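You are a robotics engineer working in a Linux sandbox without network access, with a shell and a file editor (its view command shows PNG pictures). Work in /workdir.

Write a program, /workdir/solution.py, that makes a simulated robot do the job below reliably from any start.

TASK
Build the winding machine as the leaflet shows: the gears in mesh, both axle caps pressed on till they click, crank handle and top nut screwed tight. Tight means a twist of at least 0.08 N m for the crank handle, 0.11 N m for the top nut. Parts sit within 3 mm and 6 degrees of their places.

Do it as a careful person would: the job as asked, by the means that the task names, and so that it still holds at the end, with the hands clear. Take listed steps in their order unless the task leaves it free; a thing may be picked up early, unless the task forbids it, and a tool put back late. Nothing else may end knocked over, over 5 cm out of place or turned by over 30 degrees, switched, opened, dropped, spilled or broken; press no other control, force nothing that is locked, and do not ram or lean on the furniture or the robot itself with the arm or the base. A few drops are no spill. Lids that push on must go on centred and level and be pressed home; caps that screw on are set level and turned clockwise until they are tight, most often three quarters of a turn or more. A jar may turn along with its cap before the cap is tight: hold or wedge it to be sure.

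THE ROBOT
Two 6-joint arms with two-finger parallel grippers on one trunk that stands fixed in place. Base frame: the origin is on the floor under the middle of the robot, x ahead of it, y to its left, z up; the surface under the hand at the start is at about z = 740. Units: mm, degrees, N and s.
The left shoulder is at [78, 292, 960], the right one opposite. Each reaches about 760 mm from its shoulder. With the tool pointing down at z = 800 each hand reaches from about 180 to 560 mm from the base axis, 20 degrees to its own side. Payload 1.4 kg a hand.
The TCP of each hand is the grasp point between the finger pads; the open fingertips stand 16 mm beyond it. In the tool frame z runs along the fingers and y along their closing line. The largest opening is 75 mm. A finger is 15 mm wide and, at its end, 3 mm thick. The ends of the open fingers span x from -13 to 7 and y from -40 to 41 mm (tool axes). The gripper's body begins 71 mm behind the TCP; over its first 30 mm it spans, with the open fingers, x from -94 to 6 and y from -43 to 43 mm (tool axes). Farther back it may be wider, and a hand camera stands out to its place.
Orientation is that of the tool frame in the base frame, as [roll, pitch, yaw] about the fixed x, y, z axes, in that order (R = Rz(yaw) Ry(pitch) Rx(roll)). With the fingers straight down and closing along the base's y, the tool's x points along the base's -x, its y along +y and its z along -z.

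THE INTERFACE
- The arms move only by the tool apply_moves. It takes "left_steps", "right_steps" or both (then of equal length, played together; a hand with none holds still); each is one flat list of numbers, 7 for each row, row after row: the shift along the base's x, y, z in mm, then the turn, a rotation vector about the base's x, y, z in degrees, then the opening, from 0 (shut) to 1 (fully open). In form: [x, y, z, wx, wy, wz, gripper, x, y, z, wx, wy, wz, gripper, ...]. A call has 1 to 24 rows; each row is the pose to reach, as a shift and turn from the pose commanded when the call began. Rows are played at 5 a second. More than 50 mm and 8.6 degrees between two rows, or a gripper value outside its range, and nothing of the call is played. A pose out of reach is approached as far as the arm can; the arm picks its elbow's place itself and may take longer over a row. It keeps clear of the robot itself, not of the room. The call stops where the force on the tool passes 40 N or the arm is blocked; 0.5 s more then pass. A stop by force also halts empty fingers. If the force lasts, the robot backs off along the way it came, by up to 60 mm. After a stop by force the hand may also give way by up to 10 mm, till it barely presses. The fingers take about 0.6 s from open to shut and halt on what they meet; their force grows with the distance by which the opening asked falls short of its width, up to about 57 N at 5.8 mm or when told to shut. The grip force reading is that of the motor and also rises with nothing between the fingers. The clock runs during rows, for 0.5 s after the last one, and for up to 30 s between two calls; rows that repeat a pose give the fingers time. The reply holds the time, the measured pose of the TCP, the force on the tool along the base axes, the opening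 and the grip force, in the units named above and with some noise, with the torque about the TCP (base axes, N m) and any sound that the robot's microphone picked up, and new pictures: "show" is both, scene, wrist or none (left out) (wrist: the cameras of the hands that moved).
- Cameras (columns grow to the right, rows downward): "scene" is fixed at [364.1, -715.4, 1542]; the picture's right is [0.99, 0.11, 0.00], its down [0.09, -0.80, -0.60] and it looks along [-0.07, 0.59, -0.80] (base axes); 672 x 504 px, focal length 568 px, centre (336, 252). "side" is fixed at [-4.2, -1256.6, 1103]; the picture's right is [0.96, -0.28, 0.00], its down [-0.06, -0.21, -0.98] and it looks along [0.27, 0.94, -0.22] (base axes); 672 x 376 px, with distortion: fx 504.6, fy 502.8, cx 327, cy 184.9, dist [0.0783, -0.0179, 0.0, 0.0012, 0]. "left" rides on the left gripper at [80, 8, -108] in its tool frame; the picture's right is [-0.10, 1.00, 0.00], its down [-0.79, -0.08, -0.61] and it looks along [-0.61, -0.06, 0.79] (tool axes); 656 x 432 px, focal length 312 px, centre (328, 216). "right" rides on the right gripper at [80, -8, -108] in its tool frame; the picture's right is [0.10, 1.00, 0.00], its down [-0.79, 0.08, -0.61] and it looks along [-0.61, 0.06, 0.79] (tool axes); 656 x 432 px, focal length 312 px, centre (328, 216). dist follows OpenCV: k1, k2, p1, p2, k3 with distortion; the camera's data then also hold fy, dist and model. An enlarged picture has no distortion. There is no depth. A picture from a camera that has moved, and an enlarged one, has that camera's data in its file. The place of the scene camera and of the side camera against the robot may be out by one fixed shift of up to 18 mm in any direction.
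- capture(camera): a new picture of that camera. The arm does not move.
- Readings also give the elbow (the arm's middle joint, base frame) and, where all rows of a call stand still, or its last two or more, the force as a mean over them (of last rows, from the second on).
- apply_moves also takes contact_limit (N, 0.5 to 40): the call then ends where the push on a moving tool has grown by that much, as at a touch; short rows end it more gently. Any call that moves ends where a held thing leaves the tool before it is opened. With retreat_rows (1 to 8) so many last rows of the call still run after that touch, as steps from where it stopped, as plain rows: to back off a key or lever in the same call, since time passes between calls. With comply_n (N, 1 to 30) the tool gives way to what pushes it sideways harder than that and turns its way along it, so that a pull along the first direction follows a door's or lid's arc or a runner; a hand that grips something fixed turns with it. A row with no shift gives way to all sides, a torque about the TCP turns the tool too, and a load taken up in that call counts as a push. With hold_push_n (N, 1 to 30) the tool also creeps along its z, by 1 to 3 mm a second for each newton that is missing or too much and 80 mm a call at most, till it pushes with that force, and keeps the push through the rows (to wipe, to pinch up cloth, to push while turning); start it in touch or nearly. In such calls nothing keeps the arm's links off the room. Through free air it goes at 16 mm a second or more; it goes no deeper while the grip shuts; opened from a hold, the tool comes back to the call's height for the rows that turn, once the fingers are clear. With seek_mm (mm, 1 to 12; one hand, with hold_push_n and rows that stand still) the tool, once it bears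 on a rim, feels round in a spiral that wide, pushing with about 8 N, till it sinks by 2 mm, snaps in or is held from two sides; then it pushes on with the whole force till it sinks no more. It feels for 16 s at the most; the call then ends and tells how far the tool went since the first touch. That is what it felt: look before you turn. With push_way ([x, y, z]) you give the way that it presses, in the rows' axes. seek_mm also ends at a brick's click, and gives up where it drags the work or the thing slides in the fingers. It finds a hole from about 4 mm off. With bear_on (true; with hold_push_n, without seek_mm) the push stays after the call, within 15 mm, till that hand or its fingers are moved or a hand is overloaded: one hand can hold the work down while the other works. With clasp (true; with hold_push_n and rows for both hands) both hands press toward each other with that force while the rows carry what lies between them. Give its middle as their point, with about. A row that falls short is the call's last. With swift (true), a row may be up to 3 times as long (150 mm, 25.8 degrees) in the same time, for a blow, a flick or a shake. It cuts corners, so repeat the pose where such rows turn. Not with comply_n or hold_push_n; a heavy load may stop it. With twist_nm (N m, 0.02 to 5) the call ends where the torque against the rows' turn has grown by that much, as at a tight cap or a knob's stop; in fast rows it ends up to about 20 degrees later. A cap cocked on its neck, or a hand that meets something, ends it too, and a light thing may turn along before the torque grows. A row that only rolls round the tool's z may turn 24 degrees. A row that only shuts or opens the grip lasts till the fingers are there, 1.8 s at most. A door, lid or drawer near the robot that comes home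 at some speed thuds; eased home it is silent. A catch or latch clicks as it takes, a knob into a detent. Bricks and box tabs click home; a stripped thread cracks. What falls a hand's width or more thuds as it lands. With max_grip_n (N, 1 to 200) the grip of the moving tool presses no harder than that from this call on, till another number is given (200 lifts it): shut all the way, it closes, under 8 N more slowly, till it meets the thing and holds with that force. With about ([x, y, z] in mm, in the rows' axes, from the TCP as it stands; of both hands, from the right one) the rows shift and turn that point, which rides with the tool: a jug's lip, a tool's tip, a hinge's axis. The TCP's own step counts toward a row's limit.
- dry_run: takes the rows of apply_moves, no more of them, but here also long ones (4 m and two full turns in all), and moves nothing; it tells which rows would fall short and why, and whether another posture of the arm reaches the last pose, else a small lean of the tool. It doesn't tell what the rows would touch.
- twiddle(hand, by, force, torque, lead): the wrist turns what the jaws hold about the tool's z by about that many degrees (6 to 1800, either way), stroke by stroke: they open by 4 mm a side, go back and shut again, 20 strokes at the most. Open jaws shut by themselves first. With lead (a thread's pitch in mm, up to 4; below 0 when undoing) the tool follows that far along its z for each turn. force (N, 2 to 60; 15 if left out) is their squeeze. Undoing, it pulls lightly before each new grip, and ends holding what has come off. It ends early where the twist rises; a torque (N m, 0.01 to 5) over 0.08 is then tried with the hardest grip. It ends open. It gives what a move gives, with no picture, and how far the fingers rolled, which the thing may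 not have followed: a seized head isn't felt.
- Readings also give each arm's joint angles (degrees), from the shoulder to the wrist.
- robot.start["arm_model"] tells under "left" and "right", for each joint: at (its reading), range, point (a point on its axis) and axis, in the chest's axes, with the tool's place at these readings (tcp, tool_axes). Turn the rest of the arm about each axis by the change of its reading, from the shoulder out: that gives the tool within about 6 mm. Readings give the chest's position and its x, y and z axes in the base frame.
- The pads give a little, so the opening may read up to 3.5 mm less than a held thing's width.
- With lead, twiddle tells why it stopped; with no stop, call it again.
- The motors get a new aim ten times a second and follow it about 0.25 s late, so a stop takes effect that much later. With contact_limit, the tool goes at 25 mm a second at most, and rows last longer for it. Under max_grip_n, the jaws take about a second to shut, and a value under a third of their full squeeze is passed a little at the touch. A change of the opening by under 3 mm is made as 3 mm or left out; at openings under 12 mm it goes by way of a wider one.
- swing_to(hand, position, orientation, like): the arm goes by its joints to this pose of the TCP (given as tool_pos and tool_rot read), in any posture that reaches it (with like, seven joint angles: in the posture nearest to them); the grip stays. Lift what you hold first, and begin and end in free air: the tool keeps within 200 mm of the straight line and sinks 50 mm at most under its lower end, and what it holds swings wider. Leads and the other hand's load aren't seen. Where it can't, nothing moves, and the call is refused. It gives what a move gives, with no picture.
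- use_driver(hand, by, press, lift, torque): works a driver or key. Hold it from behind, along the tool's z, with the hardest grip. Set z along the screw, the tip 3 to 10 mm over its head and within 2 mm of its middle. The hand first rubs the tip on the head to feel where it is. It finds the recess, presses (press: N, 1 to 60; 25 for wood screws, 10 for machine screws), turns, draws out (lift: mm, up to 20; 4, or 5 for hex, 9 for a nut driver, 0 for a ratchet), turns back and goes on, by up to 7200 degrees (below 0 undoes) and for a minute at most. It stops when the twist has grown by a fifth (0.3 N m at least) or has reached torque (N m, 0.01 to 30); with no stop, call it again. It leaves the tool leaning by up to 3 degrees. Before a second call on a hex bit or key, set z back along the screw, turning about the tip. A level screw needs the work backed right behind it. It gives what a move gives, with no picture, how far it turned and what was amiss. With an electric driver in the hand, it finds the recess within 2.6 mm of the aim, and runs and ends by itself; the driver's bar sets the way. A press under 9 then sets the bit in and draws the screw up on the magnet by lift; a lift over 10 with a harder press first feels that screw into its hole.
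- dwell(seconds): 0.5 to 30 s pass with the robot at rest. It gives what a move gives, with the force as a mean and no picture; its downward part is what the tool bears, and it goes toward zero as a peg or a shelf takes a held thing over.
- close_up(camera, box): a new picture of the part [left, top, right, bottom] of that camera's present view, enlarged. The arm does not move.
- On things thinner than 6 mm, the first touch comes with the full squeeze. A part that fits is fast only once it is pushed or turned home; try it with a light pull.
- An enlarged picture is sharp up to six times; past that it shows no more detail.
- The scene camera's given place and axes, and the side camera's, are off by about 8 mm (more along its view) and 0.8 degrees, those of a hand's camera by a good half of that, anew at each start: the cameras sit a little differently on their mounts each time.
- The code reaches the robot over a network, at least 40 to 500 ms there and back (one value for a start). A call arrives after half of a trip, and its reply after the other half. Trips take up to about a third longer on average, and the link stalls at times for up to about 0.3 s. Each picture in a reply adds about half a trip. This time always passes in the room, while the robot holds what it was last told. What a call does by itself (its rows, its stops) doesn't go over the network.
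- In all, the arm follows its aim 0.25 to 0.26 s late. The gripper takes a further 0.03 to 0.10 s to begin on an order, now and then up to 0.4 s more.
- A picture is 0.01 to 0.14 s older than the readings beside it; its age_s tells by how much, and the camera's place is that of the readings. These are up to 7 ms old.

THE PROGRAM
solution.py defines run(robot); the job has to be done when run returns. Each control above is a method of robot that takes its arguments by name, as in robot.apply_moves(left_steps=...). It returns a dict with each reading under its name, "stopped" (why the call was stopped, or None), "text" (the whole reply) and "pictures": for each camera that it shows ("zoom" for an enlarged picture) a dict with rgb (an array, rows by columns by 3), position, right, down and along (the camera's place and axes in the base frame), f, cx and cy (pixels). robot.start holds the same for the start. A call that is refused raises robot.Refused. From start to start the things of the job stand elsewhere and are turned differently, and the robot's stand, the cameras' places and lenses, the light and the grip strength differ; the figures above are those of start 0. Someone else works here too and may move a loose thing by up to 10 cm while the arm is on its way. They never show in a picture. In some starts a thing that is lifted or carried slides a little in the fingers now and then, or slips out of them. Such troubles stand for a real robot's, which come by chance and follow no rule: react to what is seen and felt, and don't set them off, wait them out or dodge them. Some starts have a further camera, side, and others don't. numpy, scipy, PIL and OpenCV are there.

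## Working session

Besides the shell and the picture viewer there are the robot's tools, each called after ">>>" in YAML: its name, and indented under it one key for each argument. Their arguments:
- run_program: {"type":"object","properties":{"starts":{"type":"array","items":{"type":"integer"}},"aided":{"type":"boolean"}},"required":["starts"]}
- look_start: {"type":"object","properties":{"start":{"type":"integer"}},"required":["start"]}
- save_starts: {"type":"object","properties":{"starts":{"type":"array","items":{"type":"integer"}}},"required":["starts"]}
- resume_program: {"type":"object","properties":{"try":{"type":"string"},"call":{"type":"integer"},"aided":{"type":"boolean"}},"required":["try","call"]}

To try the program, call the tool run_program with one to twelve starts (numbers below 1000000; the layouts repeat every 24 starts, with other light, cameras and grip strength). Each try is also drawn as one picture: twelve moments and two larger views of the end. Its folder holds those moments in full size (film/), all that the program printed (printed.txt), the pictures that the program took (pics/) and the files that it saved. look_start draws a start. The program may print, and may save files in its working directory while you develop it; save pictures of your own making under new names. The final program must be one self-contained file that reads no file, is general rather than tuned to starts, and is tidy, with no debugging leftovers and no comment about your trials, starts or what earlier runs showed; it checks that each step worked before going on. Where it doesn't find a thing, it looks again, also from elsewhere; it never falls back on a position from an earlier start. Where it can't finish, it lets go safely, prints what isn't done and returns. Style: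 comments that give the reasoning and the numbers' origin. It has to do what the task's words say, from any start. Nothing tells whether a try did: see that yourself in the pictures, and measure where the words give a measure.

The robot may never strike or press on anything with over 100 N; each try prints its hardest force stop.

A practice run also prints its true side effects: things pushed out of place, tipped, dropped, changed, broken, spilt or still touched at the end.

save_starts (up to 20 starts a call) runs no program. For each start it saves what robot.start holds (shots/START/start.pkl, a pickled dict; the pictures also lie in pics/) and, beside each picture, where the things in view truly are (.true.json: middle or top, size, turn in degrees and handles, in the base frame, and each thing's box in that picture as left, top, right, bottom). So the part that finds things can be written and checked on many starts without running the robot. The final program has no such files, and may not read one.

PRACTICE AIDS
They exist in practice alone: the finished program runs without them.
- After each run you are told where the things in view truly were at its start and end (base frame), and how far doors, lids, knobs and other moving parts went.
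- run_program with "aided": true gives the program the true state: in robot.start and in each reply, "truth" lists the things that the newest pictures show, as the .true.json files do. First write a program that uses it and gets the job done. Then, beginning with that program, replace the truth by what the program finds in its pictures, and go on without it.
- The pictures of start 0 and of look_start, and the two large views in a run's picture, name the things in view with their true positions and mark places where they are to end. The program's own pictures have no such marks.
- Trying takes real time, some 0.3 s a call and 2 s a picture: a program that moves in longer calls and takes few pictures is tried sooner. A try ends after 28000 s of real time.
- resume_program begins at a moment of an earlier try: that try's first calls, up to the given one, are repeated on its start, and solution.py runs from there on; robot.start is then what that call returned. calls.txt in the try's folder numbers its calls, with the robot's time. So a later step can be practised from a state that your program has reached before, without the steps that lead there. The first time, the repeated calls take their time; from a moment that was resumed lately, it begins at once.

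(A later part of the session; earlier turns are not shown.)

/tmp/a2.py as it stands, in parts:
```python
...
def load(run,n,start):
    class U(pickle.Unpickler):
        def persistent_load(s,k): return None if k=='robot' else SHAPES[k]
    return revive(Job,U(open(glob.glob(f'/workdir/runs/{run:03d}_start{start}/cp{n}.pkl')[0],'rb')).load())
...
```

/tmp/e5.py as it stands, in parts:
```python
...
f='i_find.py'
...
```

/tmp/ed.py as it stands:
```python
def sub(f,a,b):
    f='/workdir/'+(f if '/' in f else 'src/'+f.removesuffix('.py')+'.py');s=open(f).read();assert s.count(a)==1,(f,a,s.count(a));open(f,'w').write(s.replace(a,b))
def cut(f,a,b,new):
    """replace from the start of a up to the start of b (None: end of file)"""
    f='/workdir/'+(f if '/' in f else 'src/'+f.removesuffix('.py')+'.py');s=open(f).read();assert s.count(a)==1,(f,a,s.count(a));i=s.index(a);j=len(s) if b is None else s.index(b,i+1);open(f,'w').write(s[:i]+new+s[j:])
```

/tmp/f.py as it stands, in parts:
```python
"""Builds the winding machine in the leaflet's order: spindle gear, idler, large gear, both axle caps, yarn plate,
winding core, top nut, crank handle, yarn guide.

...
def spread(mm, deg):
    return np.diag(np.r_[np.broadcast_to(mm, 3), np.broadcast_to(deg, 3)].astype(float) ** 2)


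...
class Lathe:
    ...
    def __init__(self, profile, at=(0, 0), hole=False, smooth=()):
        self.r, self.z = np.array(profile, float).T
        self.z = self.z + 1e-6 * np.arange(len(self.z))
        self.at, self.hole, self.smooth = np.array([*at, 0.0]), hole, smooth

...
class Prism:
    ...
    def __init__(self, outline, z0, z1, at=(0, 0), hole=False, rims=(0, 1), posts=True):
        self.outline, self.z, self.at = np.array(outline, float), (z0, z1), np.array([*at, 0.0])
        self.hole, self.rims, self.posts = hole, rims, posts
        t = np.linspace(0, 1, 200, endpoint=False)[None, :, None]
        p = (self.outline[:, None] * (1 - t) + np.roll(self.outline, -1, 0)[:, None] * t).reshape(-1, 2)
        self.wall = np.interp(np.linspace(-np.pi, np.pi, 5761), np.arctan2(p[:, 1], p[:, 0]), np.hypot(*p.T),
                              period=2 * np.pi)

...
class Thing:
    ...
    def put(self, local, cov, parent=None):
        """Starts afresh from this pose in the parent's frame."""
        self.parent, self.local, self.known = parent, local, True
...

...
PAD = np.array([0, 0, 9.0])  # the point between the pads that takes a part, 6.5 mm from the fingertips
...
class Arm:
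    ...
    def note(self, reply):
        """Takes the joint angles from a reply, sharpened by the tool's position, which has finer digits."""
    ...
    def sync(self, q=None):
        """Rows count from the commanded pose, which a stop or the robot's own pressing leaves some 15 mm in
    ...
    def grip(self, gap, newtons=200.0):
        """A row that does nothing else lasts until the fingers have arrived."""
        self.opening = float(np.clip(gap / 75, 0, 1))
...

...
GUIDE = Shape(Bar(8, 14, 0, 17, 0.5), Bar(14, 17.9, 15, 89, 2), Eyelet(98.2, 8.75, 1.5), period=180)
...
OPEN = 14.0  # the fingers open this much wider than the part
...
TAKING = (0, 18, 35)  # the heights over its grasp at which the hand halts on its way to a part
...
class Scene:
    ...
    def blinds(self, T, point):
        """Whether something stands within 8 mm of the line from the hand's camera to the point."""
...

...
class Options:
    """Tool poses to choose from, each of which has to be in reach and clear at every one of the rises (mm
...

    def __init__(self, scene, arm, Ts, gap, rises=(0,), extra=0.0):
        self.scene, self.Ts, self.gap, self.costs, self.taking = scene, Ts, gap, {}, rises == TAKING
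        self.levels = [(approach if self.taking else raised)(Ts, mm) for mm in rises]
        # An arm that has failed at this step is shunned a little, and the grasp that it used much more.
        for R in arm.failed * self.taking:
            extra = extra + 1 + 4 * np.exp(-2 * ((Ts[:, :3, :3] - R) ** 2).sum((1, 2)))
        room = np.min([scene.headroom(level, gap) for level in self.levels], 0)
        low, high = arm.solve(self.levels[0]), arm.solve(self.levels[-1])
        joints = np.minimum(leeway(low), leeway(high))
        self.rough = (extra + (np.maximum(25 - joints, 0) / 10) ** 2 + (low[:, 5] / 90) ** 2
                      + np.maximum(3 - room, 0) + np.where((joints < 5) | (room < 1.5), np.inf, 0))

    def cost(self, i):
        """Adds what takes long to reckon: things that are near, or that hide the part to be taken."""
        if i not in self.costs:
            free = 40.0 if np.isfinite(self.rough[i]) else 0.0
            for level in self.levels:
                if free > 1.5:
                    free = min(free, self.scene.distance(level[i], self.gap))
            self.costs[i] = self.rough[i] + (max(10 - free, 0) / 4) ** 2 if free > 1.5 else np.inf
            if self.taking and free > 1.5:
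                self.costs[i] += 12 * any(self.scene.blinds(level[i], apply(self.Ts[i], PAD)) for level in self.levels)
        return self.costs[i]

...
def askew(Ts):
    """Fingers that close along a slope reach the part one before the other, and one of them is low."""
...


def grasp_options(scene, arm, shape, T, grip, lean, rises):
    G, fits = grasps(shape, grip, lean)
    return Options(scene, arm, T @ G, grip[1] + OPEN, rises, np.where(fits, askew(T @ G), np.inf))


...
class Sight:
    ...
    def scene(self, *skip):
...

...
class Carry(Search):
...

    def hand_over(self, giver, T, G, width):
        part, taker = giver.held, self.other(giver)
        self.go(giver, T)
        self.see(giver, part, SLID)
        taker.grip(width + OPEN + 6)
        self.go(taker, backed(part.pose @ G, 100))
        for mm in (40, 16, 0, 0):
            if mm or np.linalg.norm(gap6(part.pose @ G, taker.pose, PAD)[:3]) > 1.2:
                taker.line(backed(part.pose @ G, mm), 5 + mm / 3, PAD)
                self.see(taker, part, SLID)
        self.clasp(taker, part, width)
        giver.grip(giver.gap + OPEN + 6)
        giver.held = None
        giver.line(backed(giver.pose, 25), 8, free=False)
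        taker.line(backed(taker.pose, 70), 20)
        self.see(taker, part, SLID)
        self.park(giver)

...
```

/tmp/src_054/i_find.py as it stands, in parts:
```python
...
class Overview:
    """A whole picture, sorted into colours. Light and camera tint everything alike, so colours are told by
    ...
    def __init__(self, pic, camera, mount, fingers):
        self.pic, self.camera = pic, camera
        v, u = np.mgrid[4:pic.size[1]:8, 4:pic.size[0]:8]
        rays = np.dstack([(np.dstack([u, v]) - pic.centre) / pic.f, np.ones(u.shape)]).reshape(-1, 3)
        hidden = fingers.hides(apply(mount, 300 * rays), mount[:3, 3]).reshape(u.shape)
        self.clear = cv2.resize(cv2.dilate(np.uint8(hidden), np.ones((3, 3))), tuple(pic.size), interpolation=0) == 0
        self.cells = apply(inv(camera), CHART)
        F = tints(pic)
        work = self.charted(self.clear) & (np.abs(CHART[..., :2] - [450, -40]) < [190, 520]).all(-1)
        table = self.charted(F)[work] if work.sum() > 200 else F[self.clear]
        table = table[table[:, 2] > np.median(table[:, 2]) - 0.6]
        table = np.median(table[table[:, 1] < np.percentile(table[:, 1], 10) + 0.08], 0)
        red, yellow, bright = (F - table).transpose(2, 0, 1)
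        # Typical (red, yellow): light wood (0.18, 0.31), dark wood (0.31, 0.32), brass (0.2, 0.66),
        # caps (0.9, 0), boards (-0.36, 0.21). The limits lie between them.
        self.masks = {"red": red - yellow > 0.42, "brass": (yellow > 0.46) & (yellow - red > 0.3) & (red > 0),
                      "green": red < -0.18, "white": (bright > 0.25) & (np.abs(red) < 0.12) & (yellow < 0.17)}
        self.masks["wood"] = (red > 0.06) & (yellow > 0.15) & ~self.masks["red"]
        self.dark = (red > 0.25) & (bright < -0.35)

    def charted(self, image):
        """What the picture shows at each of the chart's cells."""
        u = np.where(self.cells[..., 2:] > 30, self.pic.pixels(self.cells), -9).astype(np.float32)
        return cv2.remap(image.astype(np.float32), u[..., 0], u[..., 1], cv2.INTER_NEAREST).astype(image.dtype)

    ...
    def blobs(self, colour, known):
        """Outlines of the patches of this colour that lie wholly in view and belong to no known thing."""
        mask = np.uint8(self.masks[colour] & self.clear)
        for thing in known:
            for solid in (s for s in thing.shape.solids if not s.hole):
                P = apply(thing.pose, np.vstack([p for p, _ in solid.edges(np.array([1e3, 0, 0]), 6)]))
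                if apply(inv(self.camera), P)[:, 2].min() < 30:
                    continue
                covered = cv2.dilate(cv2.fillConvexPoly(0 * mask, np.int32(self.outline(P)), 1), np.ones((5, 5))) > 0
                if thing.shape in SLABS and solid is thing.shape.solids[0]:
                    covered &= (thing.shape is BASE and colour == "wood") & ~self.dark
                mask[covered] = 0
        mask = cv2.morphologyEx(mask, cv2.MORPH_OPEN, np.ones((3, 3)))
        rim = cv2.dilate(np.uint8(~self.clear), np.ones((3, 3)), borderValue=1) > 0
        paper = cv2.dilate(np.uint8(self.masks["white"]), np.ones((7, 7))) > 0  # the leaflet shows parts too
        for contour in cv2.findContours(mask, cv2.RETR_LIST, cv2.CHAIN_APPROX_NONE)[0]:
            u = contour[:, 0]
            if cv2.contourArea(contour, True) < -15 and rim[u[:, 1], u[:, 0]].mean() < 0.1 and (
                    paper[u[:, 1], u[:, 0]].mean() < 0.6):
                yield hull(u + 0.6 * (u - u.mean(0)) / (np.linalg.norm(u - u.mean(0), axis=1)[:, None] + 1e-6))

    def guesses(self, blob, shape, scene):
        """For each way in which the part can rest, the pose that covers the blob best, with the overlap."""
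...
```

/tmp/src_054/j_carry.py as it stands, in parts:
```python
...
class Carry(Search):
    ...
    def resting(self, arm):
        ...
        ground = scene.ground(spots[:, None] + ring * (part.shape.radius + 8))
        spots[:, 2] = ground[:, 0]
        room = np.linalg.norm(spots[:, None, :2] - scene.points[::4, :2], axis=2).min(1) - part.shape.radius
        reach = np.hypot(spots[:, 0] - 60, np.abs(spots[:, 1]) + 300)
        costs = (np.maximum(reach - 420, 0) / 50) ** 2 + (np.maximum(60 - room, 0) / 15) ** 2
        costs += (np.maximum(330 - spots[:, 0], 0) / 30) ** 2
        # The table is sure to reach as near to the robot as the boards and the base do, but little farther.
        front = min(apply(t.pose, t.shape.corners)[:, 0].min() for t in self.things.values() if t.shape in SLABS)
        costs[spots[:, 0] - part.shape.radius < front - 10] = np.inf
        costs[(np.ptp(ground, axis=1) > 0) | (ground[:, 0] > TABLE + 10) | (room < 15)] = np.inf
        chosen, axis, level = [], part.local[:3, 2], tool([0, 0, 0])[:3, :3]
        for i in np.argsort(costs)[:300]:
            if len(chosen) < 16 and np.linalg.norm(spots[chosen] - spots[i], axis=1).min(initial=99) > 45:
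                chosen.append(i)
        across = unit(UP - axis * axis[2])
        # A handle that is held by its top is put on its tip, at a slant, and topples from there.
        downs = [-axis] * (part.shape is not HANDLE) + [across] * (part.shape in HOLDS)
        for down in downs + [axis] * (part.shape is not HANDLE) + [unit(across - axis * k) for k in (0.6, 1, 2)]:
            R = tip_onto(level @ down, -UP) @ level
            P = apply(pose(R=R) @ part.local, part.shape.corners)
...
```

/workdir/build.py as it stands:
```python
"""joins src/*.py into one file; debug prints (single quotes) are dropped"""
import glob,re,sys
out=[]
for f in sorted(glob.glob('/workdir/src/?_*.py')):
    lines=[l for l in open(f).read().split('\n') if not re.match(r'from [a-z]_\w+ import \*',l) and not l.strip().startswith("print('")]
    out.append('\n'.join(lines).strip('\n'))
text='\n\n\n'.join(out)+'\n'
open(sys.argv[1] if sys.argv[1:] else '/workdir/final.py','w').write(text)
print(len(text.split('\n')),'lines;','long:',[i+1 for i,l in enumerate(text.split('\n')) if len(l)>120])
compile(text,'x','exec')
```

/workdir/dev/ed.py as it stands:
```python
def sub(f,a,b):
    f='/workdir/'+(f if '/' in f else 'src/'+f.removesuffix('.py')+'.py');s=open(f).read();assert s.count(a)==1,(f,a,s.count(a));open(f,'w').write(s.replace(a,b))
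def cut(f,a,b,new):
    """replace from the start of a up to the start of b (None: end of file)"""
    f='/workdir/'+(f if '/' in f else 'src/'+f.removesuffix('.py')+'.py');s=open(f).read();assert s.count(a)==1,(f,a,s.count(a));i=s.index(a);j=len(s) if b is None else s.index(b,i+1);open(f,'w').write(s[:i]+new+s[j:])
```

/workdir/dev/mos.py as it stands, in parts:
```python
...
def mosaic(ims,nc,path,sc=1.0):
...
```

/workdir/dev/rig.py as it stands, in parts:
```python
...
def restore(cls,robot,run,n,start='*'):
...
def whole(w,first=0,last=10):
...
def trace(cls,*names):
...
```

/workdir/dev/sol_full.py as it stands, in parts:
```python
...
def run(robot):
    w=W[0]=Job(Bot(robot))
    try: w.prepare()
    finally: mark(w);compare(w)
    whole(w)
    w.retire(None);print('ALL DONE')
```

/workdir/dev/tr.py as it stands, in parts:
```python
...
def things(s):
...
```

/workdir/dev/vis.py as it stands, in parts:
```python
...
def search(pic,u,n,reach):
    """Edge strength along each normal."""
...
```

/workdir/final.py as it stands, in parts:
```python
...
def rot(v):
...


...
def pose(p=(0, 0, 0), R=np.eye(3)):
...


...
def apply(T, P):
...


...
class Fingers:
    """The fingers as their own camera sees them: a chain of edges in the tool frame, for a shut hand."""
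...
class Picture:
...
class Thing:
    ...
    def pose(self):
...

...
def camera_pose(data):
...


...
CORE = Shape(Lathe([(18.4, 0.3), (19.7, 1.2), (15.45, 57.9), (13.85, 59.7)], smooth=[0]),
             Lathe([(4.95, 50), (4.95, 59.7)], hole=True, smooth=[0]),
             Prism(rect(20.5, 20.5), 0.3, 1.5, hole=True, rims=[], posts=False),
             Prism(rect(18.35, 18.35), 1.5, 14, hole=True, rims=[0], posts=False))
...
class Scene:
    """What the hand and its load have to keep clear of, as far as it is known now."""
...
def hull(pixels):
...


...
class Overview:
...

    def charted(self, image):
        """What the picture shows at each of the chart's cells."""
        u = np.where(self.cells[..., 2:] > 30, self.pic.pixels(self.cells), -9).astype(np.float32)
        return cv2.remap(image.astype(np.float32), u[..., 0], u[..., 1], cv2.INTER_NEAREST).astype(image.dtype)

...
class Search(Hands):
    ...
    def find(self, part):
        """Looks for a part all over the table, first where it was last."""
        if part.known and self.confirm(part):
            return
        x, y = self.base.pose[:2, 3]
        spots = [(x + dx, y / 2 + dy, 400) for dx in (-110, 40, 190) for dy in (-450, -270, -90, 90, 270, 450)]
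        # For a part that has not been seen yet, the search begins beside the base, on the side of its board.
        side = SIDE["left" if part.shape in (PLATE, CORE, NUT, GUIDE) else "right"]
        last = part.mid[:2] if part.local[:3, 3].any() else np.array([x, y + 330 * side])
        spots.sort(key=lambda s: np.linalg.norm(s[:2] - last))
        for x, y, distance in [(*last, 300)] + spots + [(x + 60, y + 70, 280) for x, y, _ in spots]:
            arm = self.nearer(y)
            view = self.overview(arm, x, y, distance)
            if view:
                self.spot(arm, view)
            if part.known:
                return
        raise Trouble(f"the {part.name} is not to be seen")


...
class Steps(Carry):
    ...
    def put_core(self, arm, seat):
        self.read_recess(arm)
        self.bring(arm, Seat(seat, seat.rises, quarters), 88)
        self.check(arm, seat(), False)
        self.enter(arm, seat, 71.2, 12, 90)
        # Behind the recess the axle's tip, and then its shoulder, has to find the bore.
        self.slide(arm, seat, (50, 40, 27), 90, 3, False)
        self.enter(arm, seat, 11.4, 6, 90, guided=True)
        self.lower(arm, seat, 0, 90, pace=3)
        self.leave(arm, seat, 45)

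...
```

View /workdir/v/m.jpg

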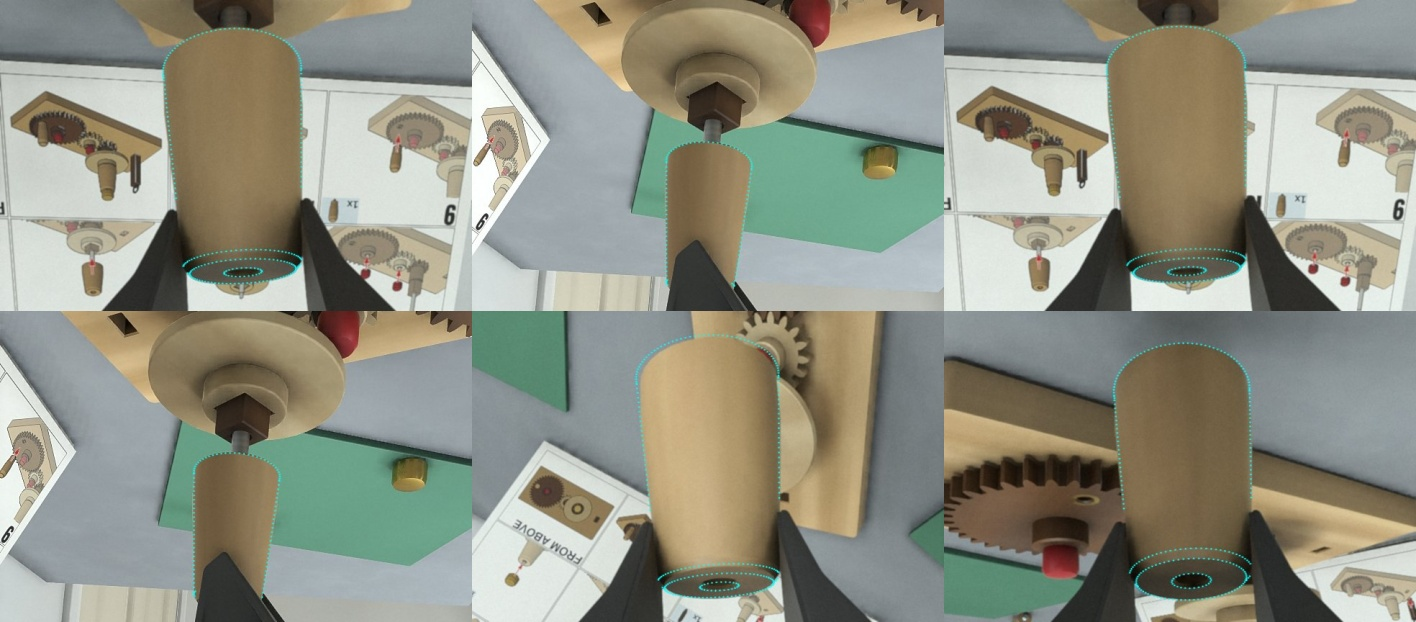

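```bash
cd /workdir; sed -n '/===== yarn guide/,$p' runs/056_start22/log.txt | grep -E "guide|TROUBLE|bring|set_down|take" | cut -c1-120 | head -48; sed -n '/TROUBLE 785/,+12p' runs/056_start114/log.txt | cut -c1-120;  grep -B8 "TROUBLE 785" runs/056_start114/log.txt | cut -c1-120
```

```text
===== yarn guide
   1087 l rn guide f1096 sc 0.88 d [-2.  -1.6 -1.1 -0.1 -0.2  0. ] 0.2s
 1087 find yarn guide -> 
   1091 l rn guide f667 sc 0.89 0.89 d [ 0.  -0.5  0.5  0.1  0.4 -0.1] 0.6s
   1094 l rn guide f594 sc 0.85 0.86 d [ 0.3 -0.2  0.1 -0.   0.  -0. ] 0.6s
   1096 l rn guide f547 sc 0.85 0.87 d [-0.3 -0.   0.1 -0.  -0.  -0. ] 0.4s
 1099 clasp left yarn guide 20.5 -> 
   1102 l rn guide f541 sc 0.93 0.93 d [-0.   0.2  0.3 -0.4  0.2  0.1] 0.4s
 1102 take left yarn guide 20.5 -> 1.00
   1105 l rn guide f556 sc 0.87 0.86 d [-0.   0.  -0.1 -0.  -0.   0. ] 0.4s
 1106 bring left 35.0 -> 
   1107 l rn guide f556 sc 0.89 0.90 d [-0.  0. -0. -0. -0.  0.] 0.4s
   1110 l rn guide f556 sc 0.91 0.91 d [ 0.  0. -0.  0. -0. -0.] 0.3s
   1113 l rn guide f556 sc 0.00 0.00 d [0. 0. 0. 0. 0. 0.] FAILED
TROUBLE 1113 the yarn guide is not where it was ['build:129', 'put_guide:124', 'enter:225', 'check:204', '__init__:20']
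At the yarn guide: the yarn guide is not where it was.
   1119 l rn guide f556 sc 0.90 0.90 d [ 0.  0.  0.  0.  0. -0.] 0.3s
   1127 l rn guide f556 sc 0.90 0.91 d [ 0.  0. -0.  0. -0.  0.] 0.3s
 1128 bring left 35.0 -> 
   1129 l rn guide f556 sc 0.91 0.91 d [ 0.  0. -0.  0. -0.  0.] 0.3s
   1132 l rn guide f556 sc 0.00 0.00 d [0. 0. 0. 0. 0. 0.] FAILED
TROUBLE 1132 the yarn guide is not where it was ['build:129', 'put_guide:124', 'enter:225', 'check:204', '__init__:20']
At the yarn guide: the yarn guide is not where it was.
   1138 l rn guide f556 sc 0.90 0.93 d [ 0.   0.   0.1  0.1 -0.   0. ] 0.4s
   1145 l rn guide f556 sc 0.66 0.85 d [ 0.3  0.7  1.7 -2.2 -0.1  0.1] 0.3s
 1152 set_down left -> 
   1162 l rn guide f1447 sc 0.83 d [ 1.3 -0.3 -0.4 -0.2 -0.3  0.5] 0.3s
 1162 find yarn guide -> 
   1166 l rn guide f668 sc 0.91 0.91 d [-0.7 -0.2 -0.2  0.1  0.   0.1] 0.5s
   1169 l rn guide f580 sc 0.90 0.90 d [-0.1  0.1 -0.1  0.   0.   0. ] 0.5s
   1171 l rn guide f540 sc 0.91 0.91 d [-0.2 -0.  -0.1  0.  -0.   0. ] 0.5s
 1173 clasp left yarn guide 14.0 -> 
   1176 l rn guide f529 sc 0.91 0.90 d [-0.4  0.2 -0.2  0.3  0.2 -0.6] 0.4s
 1176 take left yarn guide 14.0 -> 1.00
   1181 l rn guide f539 sc 0.90 0.90 d [ 0.  -0.   0.   0.1 -0.   0.1] 0.4s
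 1185 bring left 35.0 -> 
   1186 l rn guide f539 sc 0.92 0.92 d [ 0.  -0.  -0.1 -0.   0.   0.1] 0.3s
   1187 r rn guide f689 sc 0.84 0.94 d [-0.2  2.3  0.2 -0.   0.4 -0.4] 0.3s
   1190 l rn guide f525 sc 0.91 0.92 d [ 0.  -0.6  0.2 -0.  -0.6  0.1] 0.4s
   1191 r rn guide f706 sc 0.92 0.92 d [-0.3  0.4  0.  -0.   0.  -0. ] 0.3s
   1194 l rn guide f536 sc 0.88 0.88 d [ 0.  -0.1  0.1  0.   0.1 -0. ] 0.4s
   1195 r rn guide f760 sc 0.90 0.91 d [-0.   0.2  0.2 -0.   0.  -0. ] 0.3s
   1201 l rn guide f534 sc 0.87 0.88 d [ 0.  -0.   0.1  1.  -0.  -0. ] 0.4s
   1202 r rn guide f776 sc 0.90 0.92 d [-0.5  0.5  0.8  0.2 -0.1 -0.7] 0.3s
   1205 l rn guide f532 sc 0.88 0.89 d [ 0.  -0.   0.1 -0.2  0.  -0. ] 0.4s
   1206 r rn guide f755 sc 0.91 0.92 d [ 0.2 -0.2 -0.   0.  -0.  -0. ] 0.3s
   1216 l rn guide f534 sc 0.86 0.88 d [ 0.1 -0.   0.1  0.1  0.   0.1] 0.4s
   1217 r rn guide f814 sc 0.93 0.92 d [-0.1  0.2  0.2  0.1  0.  -0.2] 0.3s
TROUBLE 785 there is no clear way for the left arm ['build:131', 'tighten_handle:333', 'surround:260', 'park:47', 'go:42
At the crank handle: there is no clear way for the left arm.
rect base 0.49946153 [412.  32.] 84.0
flips [(0.24, -0.02), (0.34, 0.18), (0.27, 0.04), (0.3, 0.11), (0.3, 0.11), (0.36, 0.21), (0.23, -0.04), (0.22, -0.05), 
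rect base 0.4742275 [364.  48.] 84.0
flips [(0.3, 0.09), (0.69, 0.75)]
   798 l base     f484 sc 0.81 d [ 0.2  1.4  0.  -0.2 -0.  -0. ] 0.9s
   800 l base     f448 sc 0.84 d [-0.8 -0.2 -0.3  0.   0.  -0.1] 0.2s
   801 l k handle f838 sc 0.76 d [-3.   1.9 -1.3  1.9 -0.4 -0.4] 0.1s
   802 l base     f1076 sc 0.88 d [ 0.2 -0.  -0.1  0.   0.1 -0. ] 0.1s
   803 l k handle f1870 sc 0.70 d [-0.1  0.5 -1.8  1.2 -0.2 -0.2] 0.1s
stroke right 160 0.00011459347208369784
   808 r base     f666 sc 0.84 d [ 0.3  1.5  0.7 -0.   0.  -0. ] 0.2s
   779 r rge gear f1048 sc 0.82 d [ 0.2 -0.1 -0.4 -0.3 -4.4  1.4] 0.3s
   779 r k handle f1048 sc 0.82 0.87 d [ 5.  -0.1  1.8  1.2 -0.  -0.3] 0.3s
   780 l base     f618 sc 0.22 0.20 d [0. 0. 0. 0. 0. 0.] FAILED
   780 l rge gear f618 sc 0.24 d [0. 0. 0. 0. 0. 0.] FAILED
   783 r base     f1297 sc 0.74 0.74 d [ 0.   0.  -0.2  0.   0.1 -0. ] 1.2s
   784 r k handle f1662 sc 0.84 d [-0.   1.2 -3.8  0.5  0.  -0.2] 0.2s
 785 leave left 35.0 -> 5.27
stroke right 160 0.00011459665254114654
TROUBLE 785 there is no clear way for the left arm ['build:131', 'tighten_handle:333', 'surround:260', 'park:47', 'go:42
```

```bash
cd /workdir; python3 dev/pc.py 56_22 1110 1113; python3 - <<'E'
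import pickle,glob,numpy as np,sys
sys.path.insert(0,'src')
np.set_printoptions(precision=1,suppress=True)
print(glob.glob('runs/056_start22/*.pkl')[:20])
E
sed -n '/def hides/,/def edges/p' src/b_shape.py | head -5; sed -n '/def leave/,$p' src/h_hands.py
```

```text
1110 /workdir/runs/056_start22/pics/1179_zoom.png
1113 /workdir/runs/056_start22/pics/1182_zoom.png
['runs/056_start22/cp409.pkl', 'runs/056_start22/cp266.pkl', 'runs/056_start22/cp777.pkl', 'runs/056_start22/cp576.pkl', 'runs/056_start22/cp340.pkl', 'runs/056_start22/cp465.pkl', 'runs/056_start22/cp135.pkl', 'runs/056_start22/cp64.pkl', 'runs/056_start22/cp1231.pkl', 'runs/056_start22/log.pkl', 'runs/056_start22/cp1084.pkl', 'runs/056_start22/cp210.pkl']
    def hides(self, P, eye):
        k, Q = sight_lines(P, eye, self.lo, self.hi, np.linspace(0.05, 1, 28) ** 1.8)
        k[k] = self.inside(Q).any(1)
        return k

    def leave(self, arm, seat, rise):
        """Lets the part slide the rest of its way, and tells how high over its seat it stays."""
        part, other = arm.held, self.other(arm)
        where = inv(seat()) @ part.pose
        self.let_go(arm, self.base)
        # An arm that has pressed reads too low.
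        part.local = raised(part.local, max(-where[2, 3], 0))
        arm.rise(rise)
        height = self.height(other if other.watching else arm, part, seat, heading(where[:3, 0]), where[2, 3])
        self.park(other)
        return height

    def pick(self, arm, part, places, cov):
        """Puts the part at the one of these places on the base where it shows best; gives that picture and score."""
        pic = self.zoom(arm, np.vstack([apply(T, part.shape.corners[::3]) for T in places]))
        tries = []
        for T in places:
            part.put(inv(self.base.pose) @ T, cov, self.base)
            tries.append((self.match(arm, pic, part).score, part.local))
        score, part.local = max(tries, key=lambda t: t[0])
        return pic, score

    def height(self, arm, part, seat, yaw, up_to):
        """Finds a part that rests on its axle somewhere between its seat and this height."""
        self.see_base(arm, seat()[:3, 3])
        places = [raised(seat(), z) @ spin(yaw) for z in np.arange(0, max(up_to, 0) + 3, 4)]
        # The handle's seat gives way, since the gear turns.
        side = 2.5 if part.shape is HANDLE else 0.3
        if not self.measure(arm, self.pick(arm, part, places, spread((side, side, 1.5), (1, 1, 4)))[0], part):
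            raise Lost(part)
        return self.offset(part, seat())[2]
```

View /workdir/v/m.jpg

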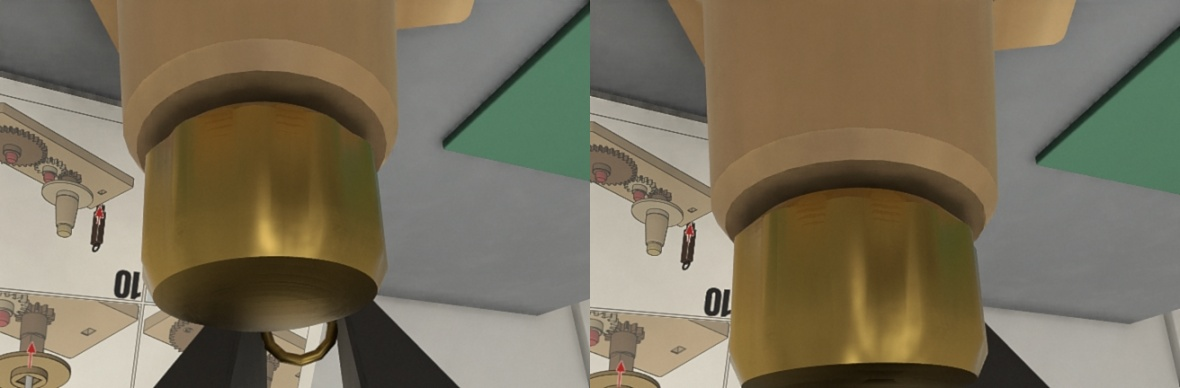

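```bash
cd /workdir; PYTHONPATH=/tmp python3 - <<'E'
from ed import *
sub('i_find','''        self.dark = (red > 0.25) & (bright < -0.35)
''','''        self.dark = (red > 0.25) & (bright < -0.35)
        plain = np.uint8((np.abs(red) < 0.06) & (np.abs(yellow) < 0.12) & (np.abs(bright) < 0.6) & self.clear)
        areas = cv2.findContours(cv2.erode(plain, np.ones((3, 3))), cv2.RETR_EXTERNAL, cv2.CHAIN_APPROX_SIMPLE)[0]
        top = max(areas, key=cv2.contourArea, default=np.zeros((1, 1, 2), np.int32))
        self.beyond = cv2.fillConvexPoly(0 * plain, cv2.convexHull(top), 1) == 0
''')
sub('i_find','''        mask = cv2.morphologyEx(mask, cv2.MORPH_OPEN, np.ones((3, 3)))
        rim = cv2.dilate(np.uint8(~self.clear), np.ones((3, 3)), borderValue=1) > 0
''','''        rim = cv2.dilate(np.uint8(~self.clear), np.ones((3, 3)), borderValue=1) > 0
        # A wooden floor runs together with a part at the table's edge, so what is mostly floor is cut off there.
        labels = cv2.connectedComponents(cv2.morphologyEx(mask, cv2.MORPH_OPEN, np.ones((3, 3))))[1]
        floor = np.bincount(labels.ravel(), self.beyond.ravel()) > 0.7 * np.bincount(labels.ravel())
        floor &= np.bincount(labels.ravel(), rim.ravel()) > 0
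        mask = cv2.morphologyEx(np.uint8((labels > 0) & ~(floor[labels] & self.beyond)), cv2.MORPH_OPEN, np.ones((3, 3)))
''')
E
cat > /tmp/e1.py <<'E'
import sys,json,glob;sys.path.insert(0,'/workdir/src');sys.path.insert(0,'/workdir/dev')
from i_find import *
from mos import mosaic
d='/workdir/runs/056_start108/'
nums=sorted(int(f.split('/')[-1].split('_')[0]) for f in glob.glob(d+'pics/*_zoom.png'))
calls=[int(l.split()[0]) for l in open(d+'calls.txt') if 'close_up' in l];m=dict(zip(calls,nums))
ims=[]
for c in map(int,sys.argv[1:]):
    j=json.load(open(f'{d}pics/{m[c]:03d}_zoom.json'));j['rgb']=cv2.imread(f'{d}pics/{m[c]:03d}_zoom.png')[:,:,::-1].copy()
    s=1 if j['position'][1]>0 else -1
    mount=pose([80,8*s,-108],np.array([[-.1*s,1,0],[-.79,-.08*s,-.61],[-.61,-.06*s,.79]]).T)
    v=Overview(Picture(j),camera_pose(j),mount,Fingers())
    im=j['rgb'][:,:,::-1].copy();im[v.beyond]//=2
    for b in v.blobs('wood',[]):
        cv2.polylines(im,[np.int32(b)],True,(255,0,255),1)
        g=max(v.guesses(b,CORE,Scene([],None)),key=lambda g:g[0],default=None)
        if g and g[0]>.5: print(c,round(g[0],2),apply(g[1],CORE.mid).round())
    ims.append(im)
mosaic(ims,3,'/workdir/v/m.jpg',.7)
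E
python3 /tmp/e1.py 705 707 709 714 720 723
```

```text
705 0.78 [313. 210. 769.]
707 0.78 [314. 205. 773.]
709 0.58 [625. 408. 758.]
723 0.83 [336. 205. 758.]
```

View /workdir/v/m.jpg

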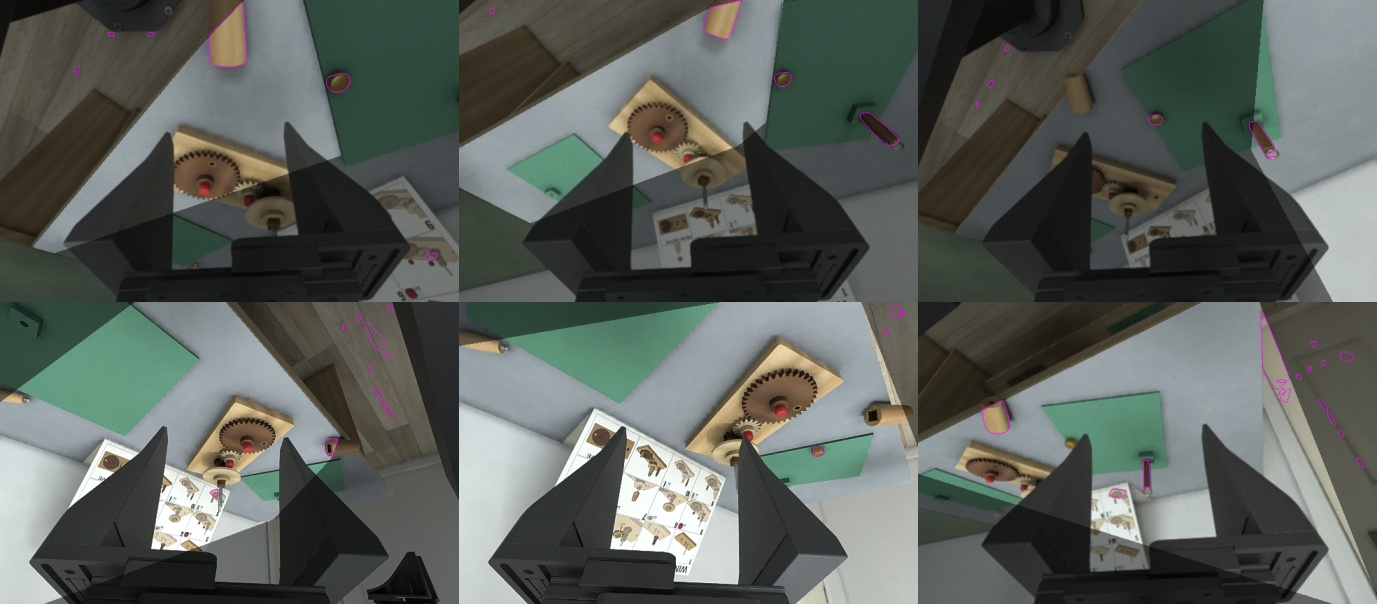

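```bash
cd /workdir; PYTHONPATH=/tmp python3 - <<'E'
from ed import *
cut('i_find','        plain = np.uint8((np.abs(red) < 0.06)','    def charted','''        # The table's top is convex, so it is the hull of its large bare stretches.
        bare = np.uint8((np.abs(red) < 0.06) & (np.abs(yellow) < 0.12) & (np.abs(bright) < 0.5) & self.clear)
        stretches = cv2.findContours(cv2.morphologyEx(bare, cv2.MORPH_OPEN, np.ones((7, 7))), cv2.RETR_EXTERNAL,
                                     cv2.CHAIN_APPROX_SIMPLE)[0]
        top = [s[:, 0] for s in stretches if cv2.contourArea(s) > 1500] or [np.zeros((1, 2))]
        self.beyond = cv2.fillConvexPoly(0 * bare, np.int32(hull(np.vstack(top))), 1) == 0

''')
cut('i_find','        # A wooden floor runs together','        paper = ','''        # A wooden floor runs together with a part at the table's edge, so what is mostly floor is cut off there.
        labels = cv2.connectedComponents(cv2.morphologyEx(mask, cv2.MORPH_OPEN, np.ones((3, 3))))[1]
        size, off, cut = (np.bincount(labels.ravel(), w.ravel()) for w in (labels > 0, self.beyond, rim))
        floor = ((off > 0.7 * size) & (cut > 0))[labels] & self.beyond
        mask = cv2.morphologyEx(np.uint8((labels > 0) & ~floor), cv2.MORPH_OPEN, np.ones((3, 3)))
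''')
sub('i_find','''        for x, y, distance in [(*last, 300)] + spots + [(x + 60, y + 70, 280) for x, y, _ in spots]:
''','''        # What has been dropped or moved lies within about 100 mm. The closer looks differ in each search.
        around = [(*(last + 100 * rot([0, 0, way])[:2, 0]), 330) for way in (180, 60, -60)]
        dx, dy = self.random.uniform(-80, 80, 2)
        for x, y, distance in [(*last, 300)] + around + spots + [(x + dx, y + dy, 280) for x, y, _ in spots]:
''')
sub('j_carry','''        costs[spots[:, 0] - part.shape.radius < front - 10] = np.inf
''','''        costs[spots[:, 0] - part.shape.radius < front - 10] = np.inf
        # A part that slips when it is picked up again may roll, so it is kept off that edge.
        costs += (np.maximum(front + 90 - spots[:, 0], 0) / 15) ** 2
''')
sub('k_job','(50, 40, 27), 90, 3, False','(50, 40, 30, 22), 90, 3, False')
E
python3 /tmp/e1.py 705 707 709 714 720 723; sed -n 1,32p src/j_carry.py; ls runs/056_start108/*.pkl; sed -n '80,120p' dev/rig.py
```

```text
705 0.78 [312. 211. 769.]
707 0.78 [315. 205. 773.]
709 0.58 [625. 408. 758.]
709 0.81 [319. 225. 769.]
723 0.84 [336. 206. 758.]
from i_find import *

# ---------------------------------------------------------------- getting a part into the right grasp

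LEANS = (0, 10, -10, 20, -15, 30, -20, 40, 25, 35, -30, -40, 45, 50, -50)
ABOVE_ALL = TABLE + 175  # the finished machine stands 158 mm high


class Seat:
    """Where a part goes, and what the hand needs there: room at these rises over it, and at the turns in
    window (steps of YAWS). turned(yaw) is the cost of seating the part at that yaw. A seat on a gear turns
    with that carrier."""

    def __init__(self, place, rises, turned=np.zeros_like, window=(0,), carrier=None):
        self.place, self.rises, self.turned, self.window, self.carrier = place, rises, turned, window, carrier

    def __call__(self):
        return self.place()


@functools.cache
def hand_skin(gap):
    """Points on the hand's surface: 2 mm apart near the fingertips, 10 mm farther back."""
    fine = np.mgrid[-45:9:2, -gap / 2 - 11:gap / 2 + 11:1.5, -20:17:2].reshape(3, -1).T
    coarse = np.mgrid[-100:110:10, -60:61:10, -200:-19:10].reshape(3, -1).T
    return np.vstack([P[(hand_distance(P, gap) < 0.3) & (hand_distance(P, gap) > -depth)]
                      for P, depth in ((fine, 1.2), (coarse, 10))])


def backed(T, mm):
    return T @ pose([0, 0, -mm])

runs/056_start108/cp181.pkl
runs/056_start108/cp252.pkl
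runs/056_start108/cp327.pkl
runs/056_start108/cp400.pkl
runs/056_start108/cp453.pkl
runs/056_start108/cp541.pkl
runs/056_start108/cp64.pkl
runs/056_start108/log.pkl
            def g(s,*a,**k):
                r=f(s,*a,**k);print(f' {s.robot.n} {n}',*[x.name if isinstance(x,Thing) else x.hand if isinstance(x,Arm) else f'{x:.1f}' for x in a if isinstance(x,(Thing,Arm,float,int))],'->',f'{r:.2f}' if isinstance(r,(float,bool,np.bool_)) else r if isinstance(r,np.ndarray) and r.ndim==1 else '');return r
            return g
        setattr(cls,n,mk(getattr(cls,n),n))
T00=time.time()
def done(): pickle.dump(LOG,open('log.pkl','wb'))
def guarded(f):
    def run(robot):
        out=sys.stdout;sys.stdout=open('log.txt','w',buffering=1)
        try: f(robot)
        except BaseException as e:
            traceback.print_exc(file=sys.stdout);print('EXC',repr(e)[:200],[f'{x.name}:{x.lineno}' for x in traceback.extract_tb(e.__traceback__)[-5:]],file=out)
        finally: sys.stdout.flush();sys.stdout=out;done()
    return run

def layout(robot):
    from tr import things
    c=truth(robot.start)['base']['centre']
    return min(range(20),key=lambda s:np.linalg.norm(np.subtract(things(s)['machine base']['centre'],c)))
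def compare(w):
    tr=w.robot.truth;out=[]
    for n,t in w.things.items():
        if not t.known: out.append(f'{n} MISSING');continue
        c=min([tr[k] for k in tr if k==n or ('cap' in k and 'cap' in n)],key=lambda c:np.linalg.norm(t.mid-c['centre']),default=None)
        if c is None: continue
        d=t.mid-c['centre'];out.append(f"{n[-7:]} {d[0]:.0f},{d[1]:.0f},{d[2]:.0f} t{angle(t.pose[:3,2],UP):.0f}/{c['tilt']}"+(f" y{wrap(heading(t.pose[:,0])-c['yaw'],360 if t.shape is LARGE else t.shape.period):.0f}" if t.shape.period else ''))
    l=tr.get('machine leaflet')
    print('CMP',' | '.join(out),'| leaflet',w.leaflet[:2,3]-l['centre'][:2] if l and w.leaflet is not None else None)
_ov=Overview.__init__
def ov(s,pic,*a):
    _ov(s,pic,*a);im=pic.rgb[...,::-1]//2
    for k,c in dict(wood=(0,70,127),red=(0,0,127),brass=(0,127,127),green=(0,80,0),white=(127,0,127)).items(): im[s.masks[k]&s.clear]+=np.uint8(c)
    cv2.imwrite(f'd{BOT[0].n:04d}over.jpg',im)
Overview.__init__=ov
BOT=[None];_bi=Bot.__init__
def bi(s,*a): _bi(s,*a);BOT[0]=s
Bot.__init__=bi

_follow=Arm.follow
def follow(s,path,*a,**k):
    q=s.q
```

```bash
cd /workdir; PYTHONPATH=/tmp python3 - <<'E'
from ed import *
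sub('f_plan','''    def __init__(self, scene, arm, Ts, gap, rises=(0,), extra=0.0):
        self.scene, self.Ts, self.gap, self.costs, self.taking = scene, Ts, gap, {}, rises == TAKING
        self.levels = [(approach if self.taking else raised)(Ts, mm) for mm in rises]
''','''    def __init__(self, scene, arm, Ts, gap, rises=(0,), extra=0.0, blind=0):
        taking = rises == TAKING
        self.scene, self.Ts, self.gap, self.costs, self.blind = scene, Ts, gap, {}, 12 if taking else blind
        self.levels = [(approach if taking else raised)(Ts, mm) for mm in rises]
''')
sub('f_plan','arm.failed * self.taking','arm.failed * taking')
sub('f_plan','things that are near, or that hide the part to be taken.','things that are near, or that hide the part from the hand\'s camera.')
sub('f_plan','''            if self.taking and free > 1.5:
                self.costs[i] += 12 * any(self.scene.blinds(level[i], apply(self.Ts[i], PAD)) for level in self.levels)
''','''            if self.blind and free > 1.5:
                pads = apply(self.Ts[i], PAD)
                self.costs[i] += self.blind * any(self.scene.blinds(level[i], pads) for level in self.levels)
''')
sub('f_plan','''    return Options(scene, arm, T @ G, grip[1] + OPEN, rises, np.where(fits, askew(T @ G), np.inf))
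''','''    # The guide goes in beside the core, which is tall enough to hide it.
    blind = 5 * (shape is GUIDE)
    return Options(scene, arm, T @ G, grip[1] + OPEN, rises, np.where(fits, askew(T @ G), np.inf), blind)
''')
E
grep -n "\.taking" src/*.py; python3 build.py /tmp/f.py; python3 lint.py /tmp/f.py | tail -5
cat > solution.py <<'E'
import sys;sys.path.insert(0,'/workdir/dev')
from rig import *
trace(Carry,'take','hand_over','set_down','clasp','find','bring','enter','ease','lower','leave')
trace(Arm,'rub')
@guarded
def run(robot):
    w=restore(Job,robot,56,541,108);w.robot.n=700
    for a in w.arms.values(): a.note(robot.start);a.sync()
    c=w.things['winding core'];c.put(pose([356,170,740]),spread(1,1));c.known=False
    whole(w,6,7);print('ALL DONE')
E
sed -n 700,706p runs/056_start108/calls.txt
```

```text
2738 lines; long: []
unused facing in show_underside
unused top in press_cap
unused globals []
unused methods []
unknown attrs ['chain']
700 1292.3 s apply_moves
701 1296.3 s apply_moves
702 1296.5 s close_up
703 1297.0 s close_up
704 1301.2 s apply_moves
705 1301.3 s close_up
706 1303.9 s apply_moves
```

>>> resume_program:
  try: "056_start108"
  call: 700
  aided: true

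```text
start 108: the program ran to its end; ended at 1506 s after 117 calls; force stops 0; side effects: none; picture: runs/057_start108/film.png
truly, at the start (base frame, mm): machine base middle [501.0, 66.0, 816.0], turned -160.0 degrees; large gear middle [601.0, -175.0, 757.0], turned -17.0 degrees; idler gear middle [465.0, -211.0, 757.0], turned 10.0 degrees; spindle gear middle [415.0, -363.0, 778.0], turned -28.0 degrees; yarn plate middle [557.0, 297.0, 754.0], turned -108.0 degrees; winding core middle [541.0, 474.0, 774.0], turned -15.0 degrees; yarn guide middle [578.0, 395.0, 801.0], turned -18.0 degrees; axle cap middle [398.0, -175.0, 753.0], turned -49.0 degrees; axle cap middle [360.0, -272.0, 747.0], turned 146.0 degrees; crank handle middle [690.0, -320.0, 749.0], turned 25.0 degrees; top nut middle [442.0, 273.0, 754.0], turned -175.0 degrees; gear board middle [522.0, -236.0, 749.0], turned -88.0 degrees; machine parts board middle [503.0, 356.0, 751.0], turned -108.0 degrees
truly, at the end (base frame, mm): machine base middle [501.0, 66.0, 816.0], turned -160.0 degrees; large gear middle [431.0, 40.0, 775.0], turned 116.0 degrees; idler gear middle [505.0, 67.0, 775.0], turned 16.0 degrees; spindle gear middle [544.0, 81.0, 798.0], turned -142.0 degrees; yarn plate middle [544.0, 81.0, 812.0], turned -51.0 degrees; winding core middle [545.0, 81.0, 850.0], turned -142.0 degrees; yarn guide middle [578.0, 395.0, 801.0], turned -18.0 degrees; axle cap middle [505.0, 67.0, 794.0], turned -60.0 degrees; axle cap middle [431.0, 41.0, 794.0], turned 156.0 degrees; crank handle middle [690.0, -320.0, 749.0], turned 25.0 degrees; top nut middle [442.0, 273.0, 754.0], turned -175.0 degrees; machine leaflet middle [800.0, 62.0, 873.0], turned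 -90.0 degrees; machine parts board middle [503.0, 356.0, 751.0], turned -108.0 degrees; gear board middle [522.0, -236.0, 749.0], turned -88.0 degrees
```

```bash
cd /workdir; grep -vE "^   [0-9]+ [lr] |^tries" runs/057_start108/log.txt | cut -c1-110 | head -30; python3 build.py && cp final.py solution.py && cp final.py dev/final_058.py && cp -r src dev/src_058; python3 -c "import ast;ast.parse(open('solution.py').read())"
```

```text
===== winding core
 709 find winding core -> 
 721 clasp right winding core 37.5 -> 
 724 take right winding core 37.5 -> 1.00
 737 clasp left winding core 33.0 -> 
 743 hand_over right 33.0 -> 
recess [0.57 0.58 0.62 0.64 0.63 0.58 0.58 0.56 0.56]
 756 bring left 88.0 -> 
 773 lower left 59.2 90.0 2.5 0.0 -> 61.62
 773 enter left 71.2 12.0 90.0 -> 
 777 lower left 50.0 90.0 3.0 0.0 -> 52.22
 781 lower left 40.0 90.0 3.0 0.0 -> 46.67
 784 rub 1.5 0.0 -> 
 791 lower left 30.0 90.0 3.0 0.0 -> 31.36
 795 lower left 22.0 90.0 3.0 0.0 -> 24.08
 808 lower left 5.4 90.0 2.5 0.0 -> 6.58
 808 enter left 11.4 6.0 90.0 -> 
 812 lower left 0.0 90.0 -> 1.82
 817 leave left 45.0 -> 0.31
   TRUE winding core: in base [-46.48   0.95] foot 59.0 top 119.0 yaw 18.0 tilt 0 base [501.0, 66.0] -160.0 0
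== checkpoint 817  t=1506 real=2554 cpu=53
ALL DONE
2738 lines; long: []
```

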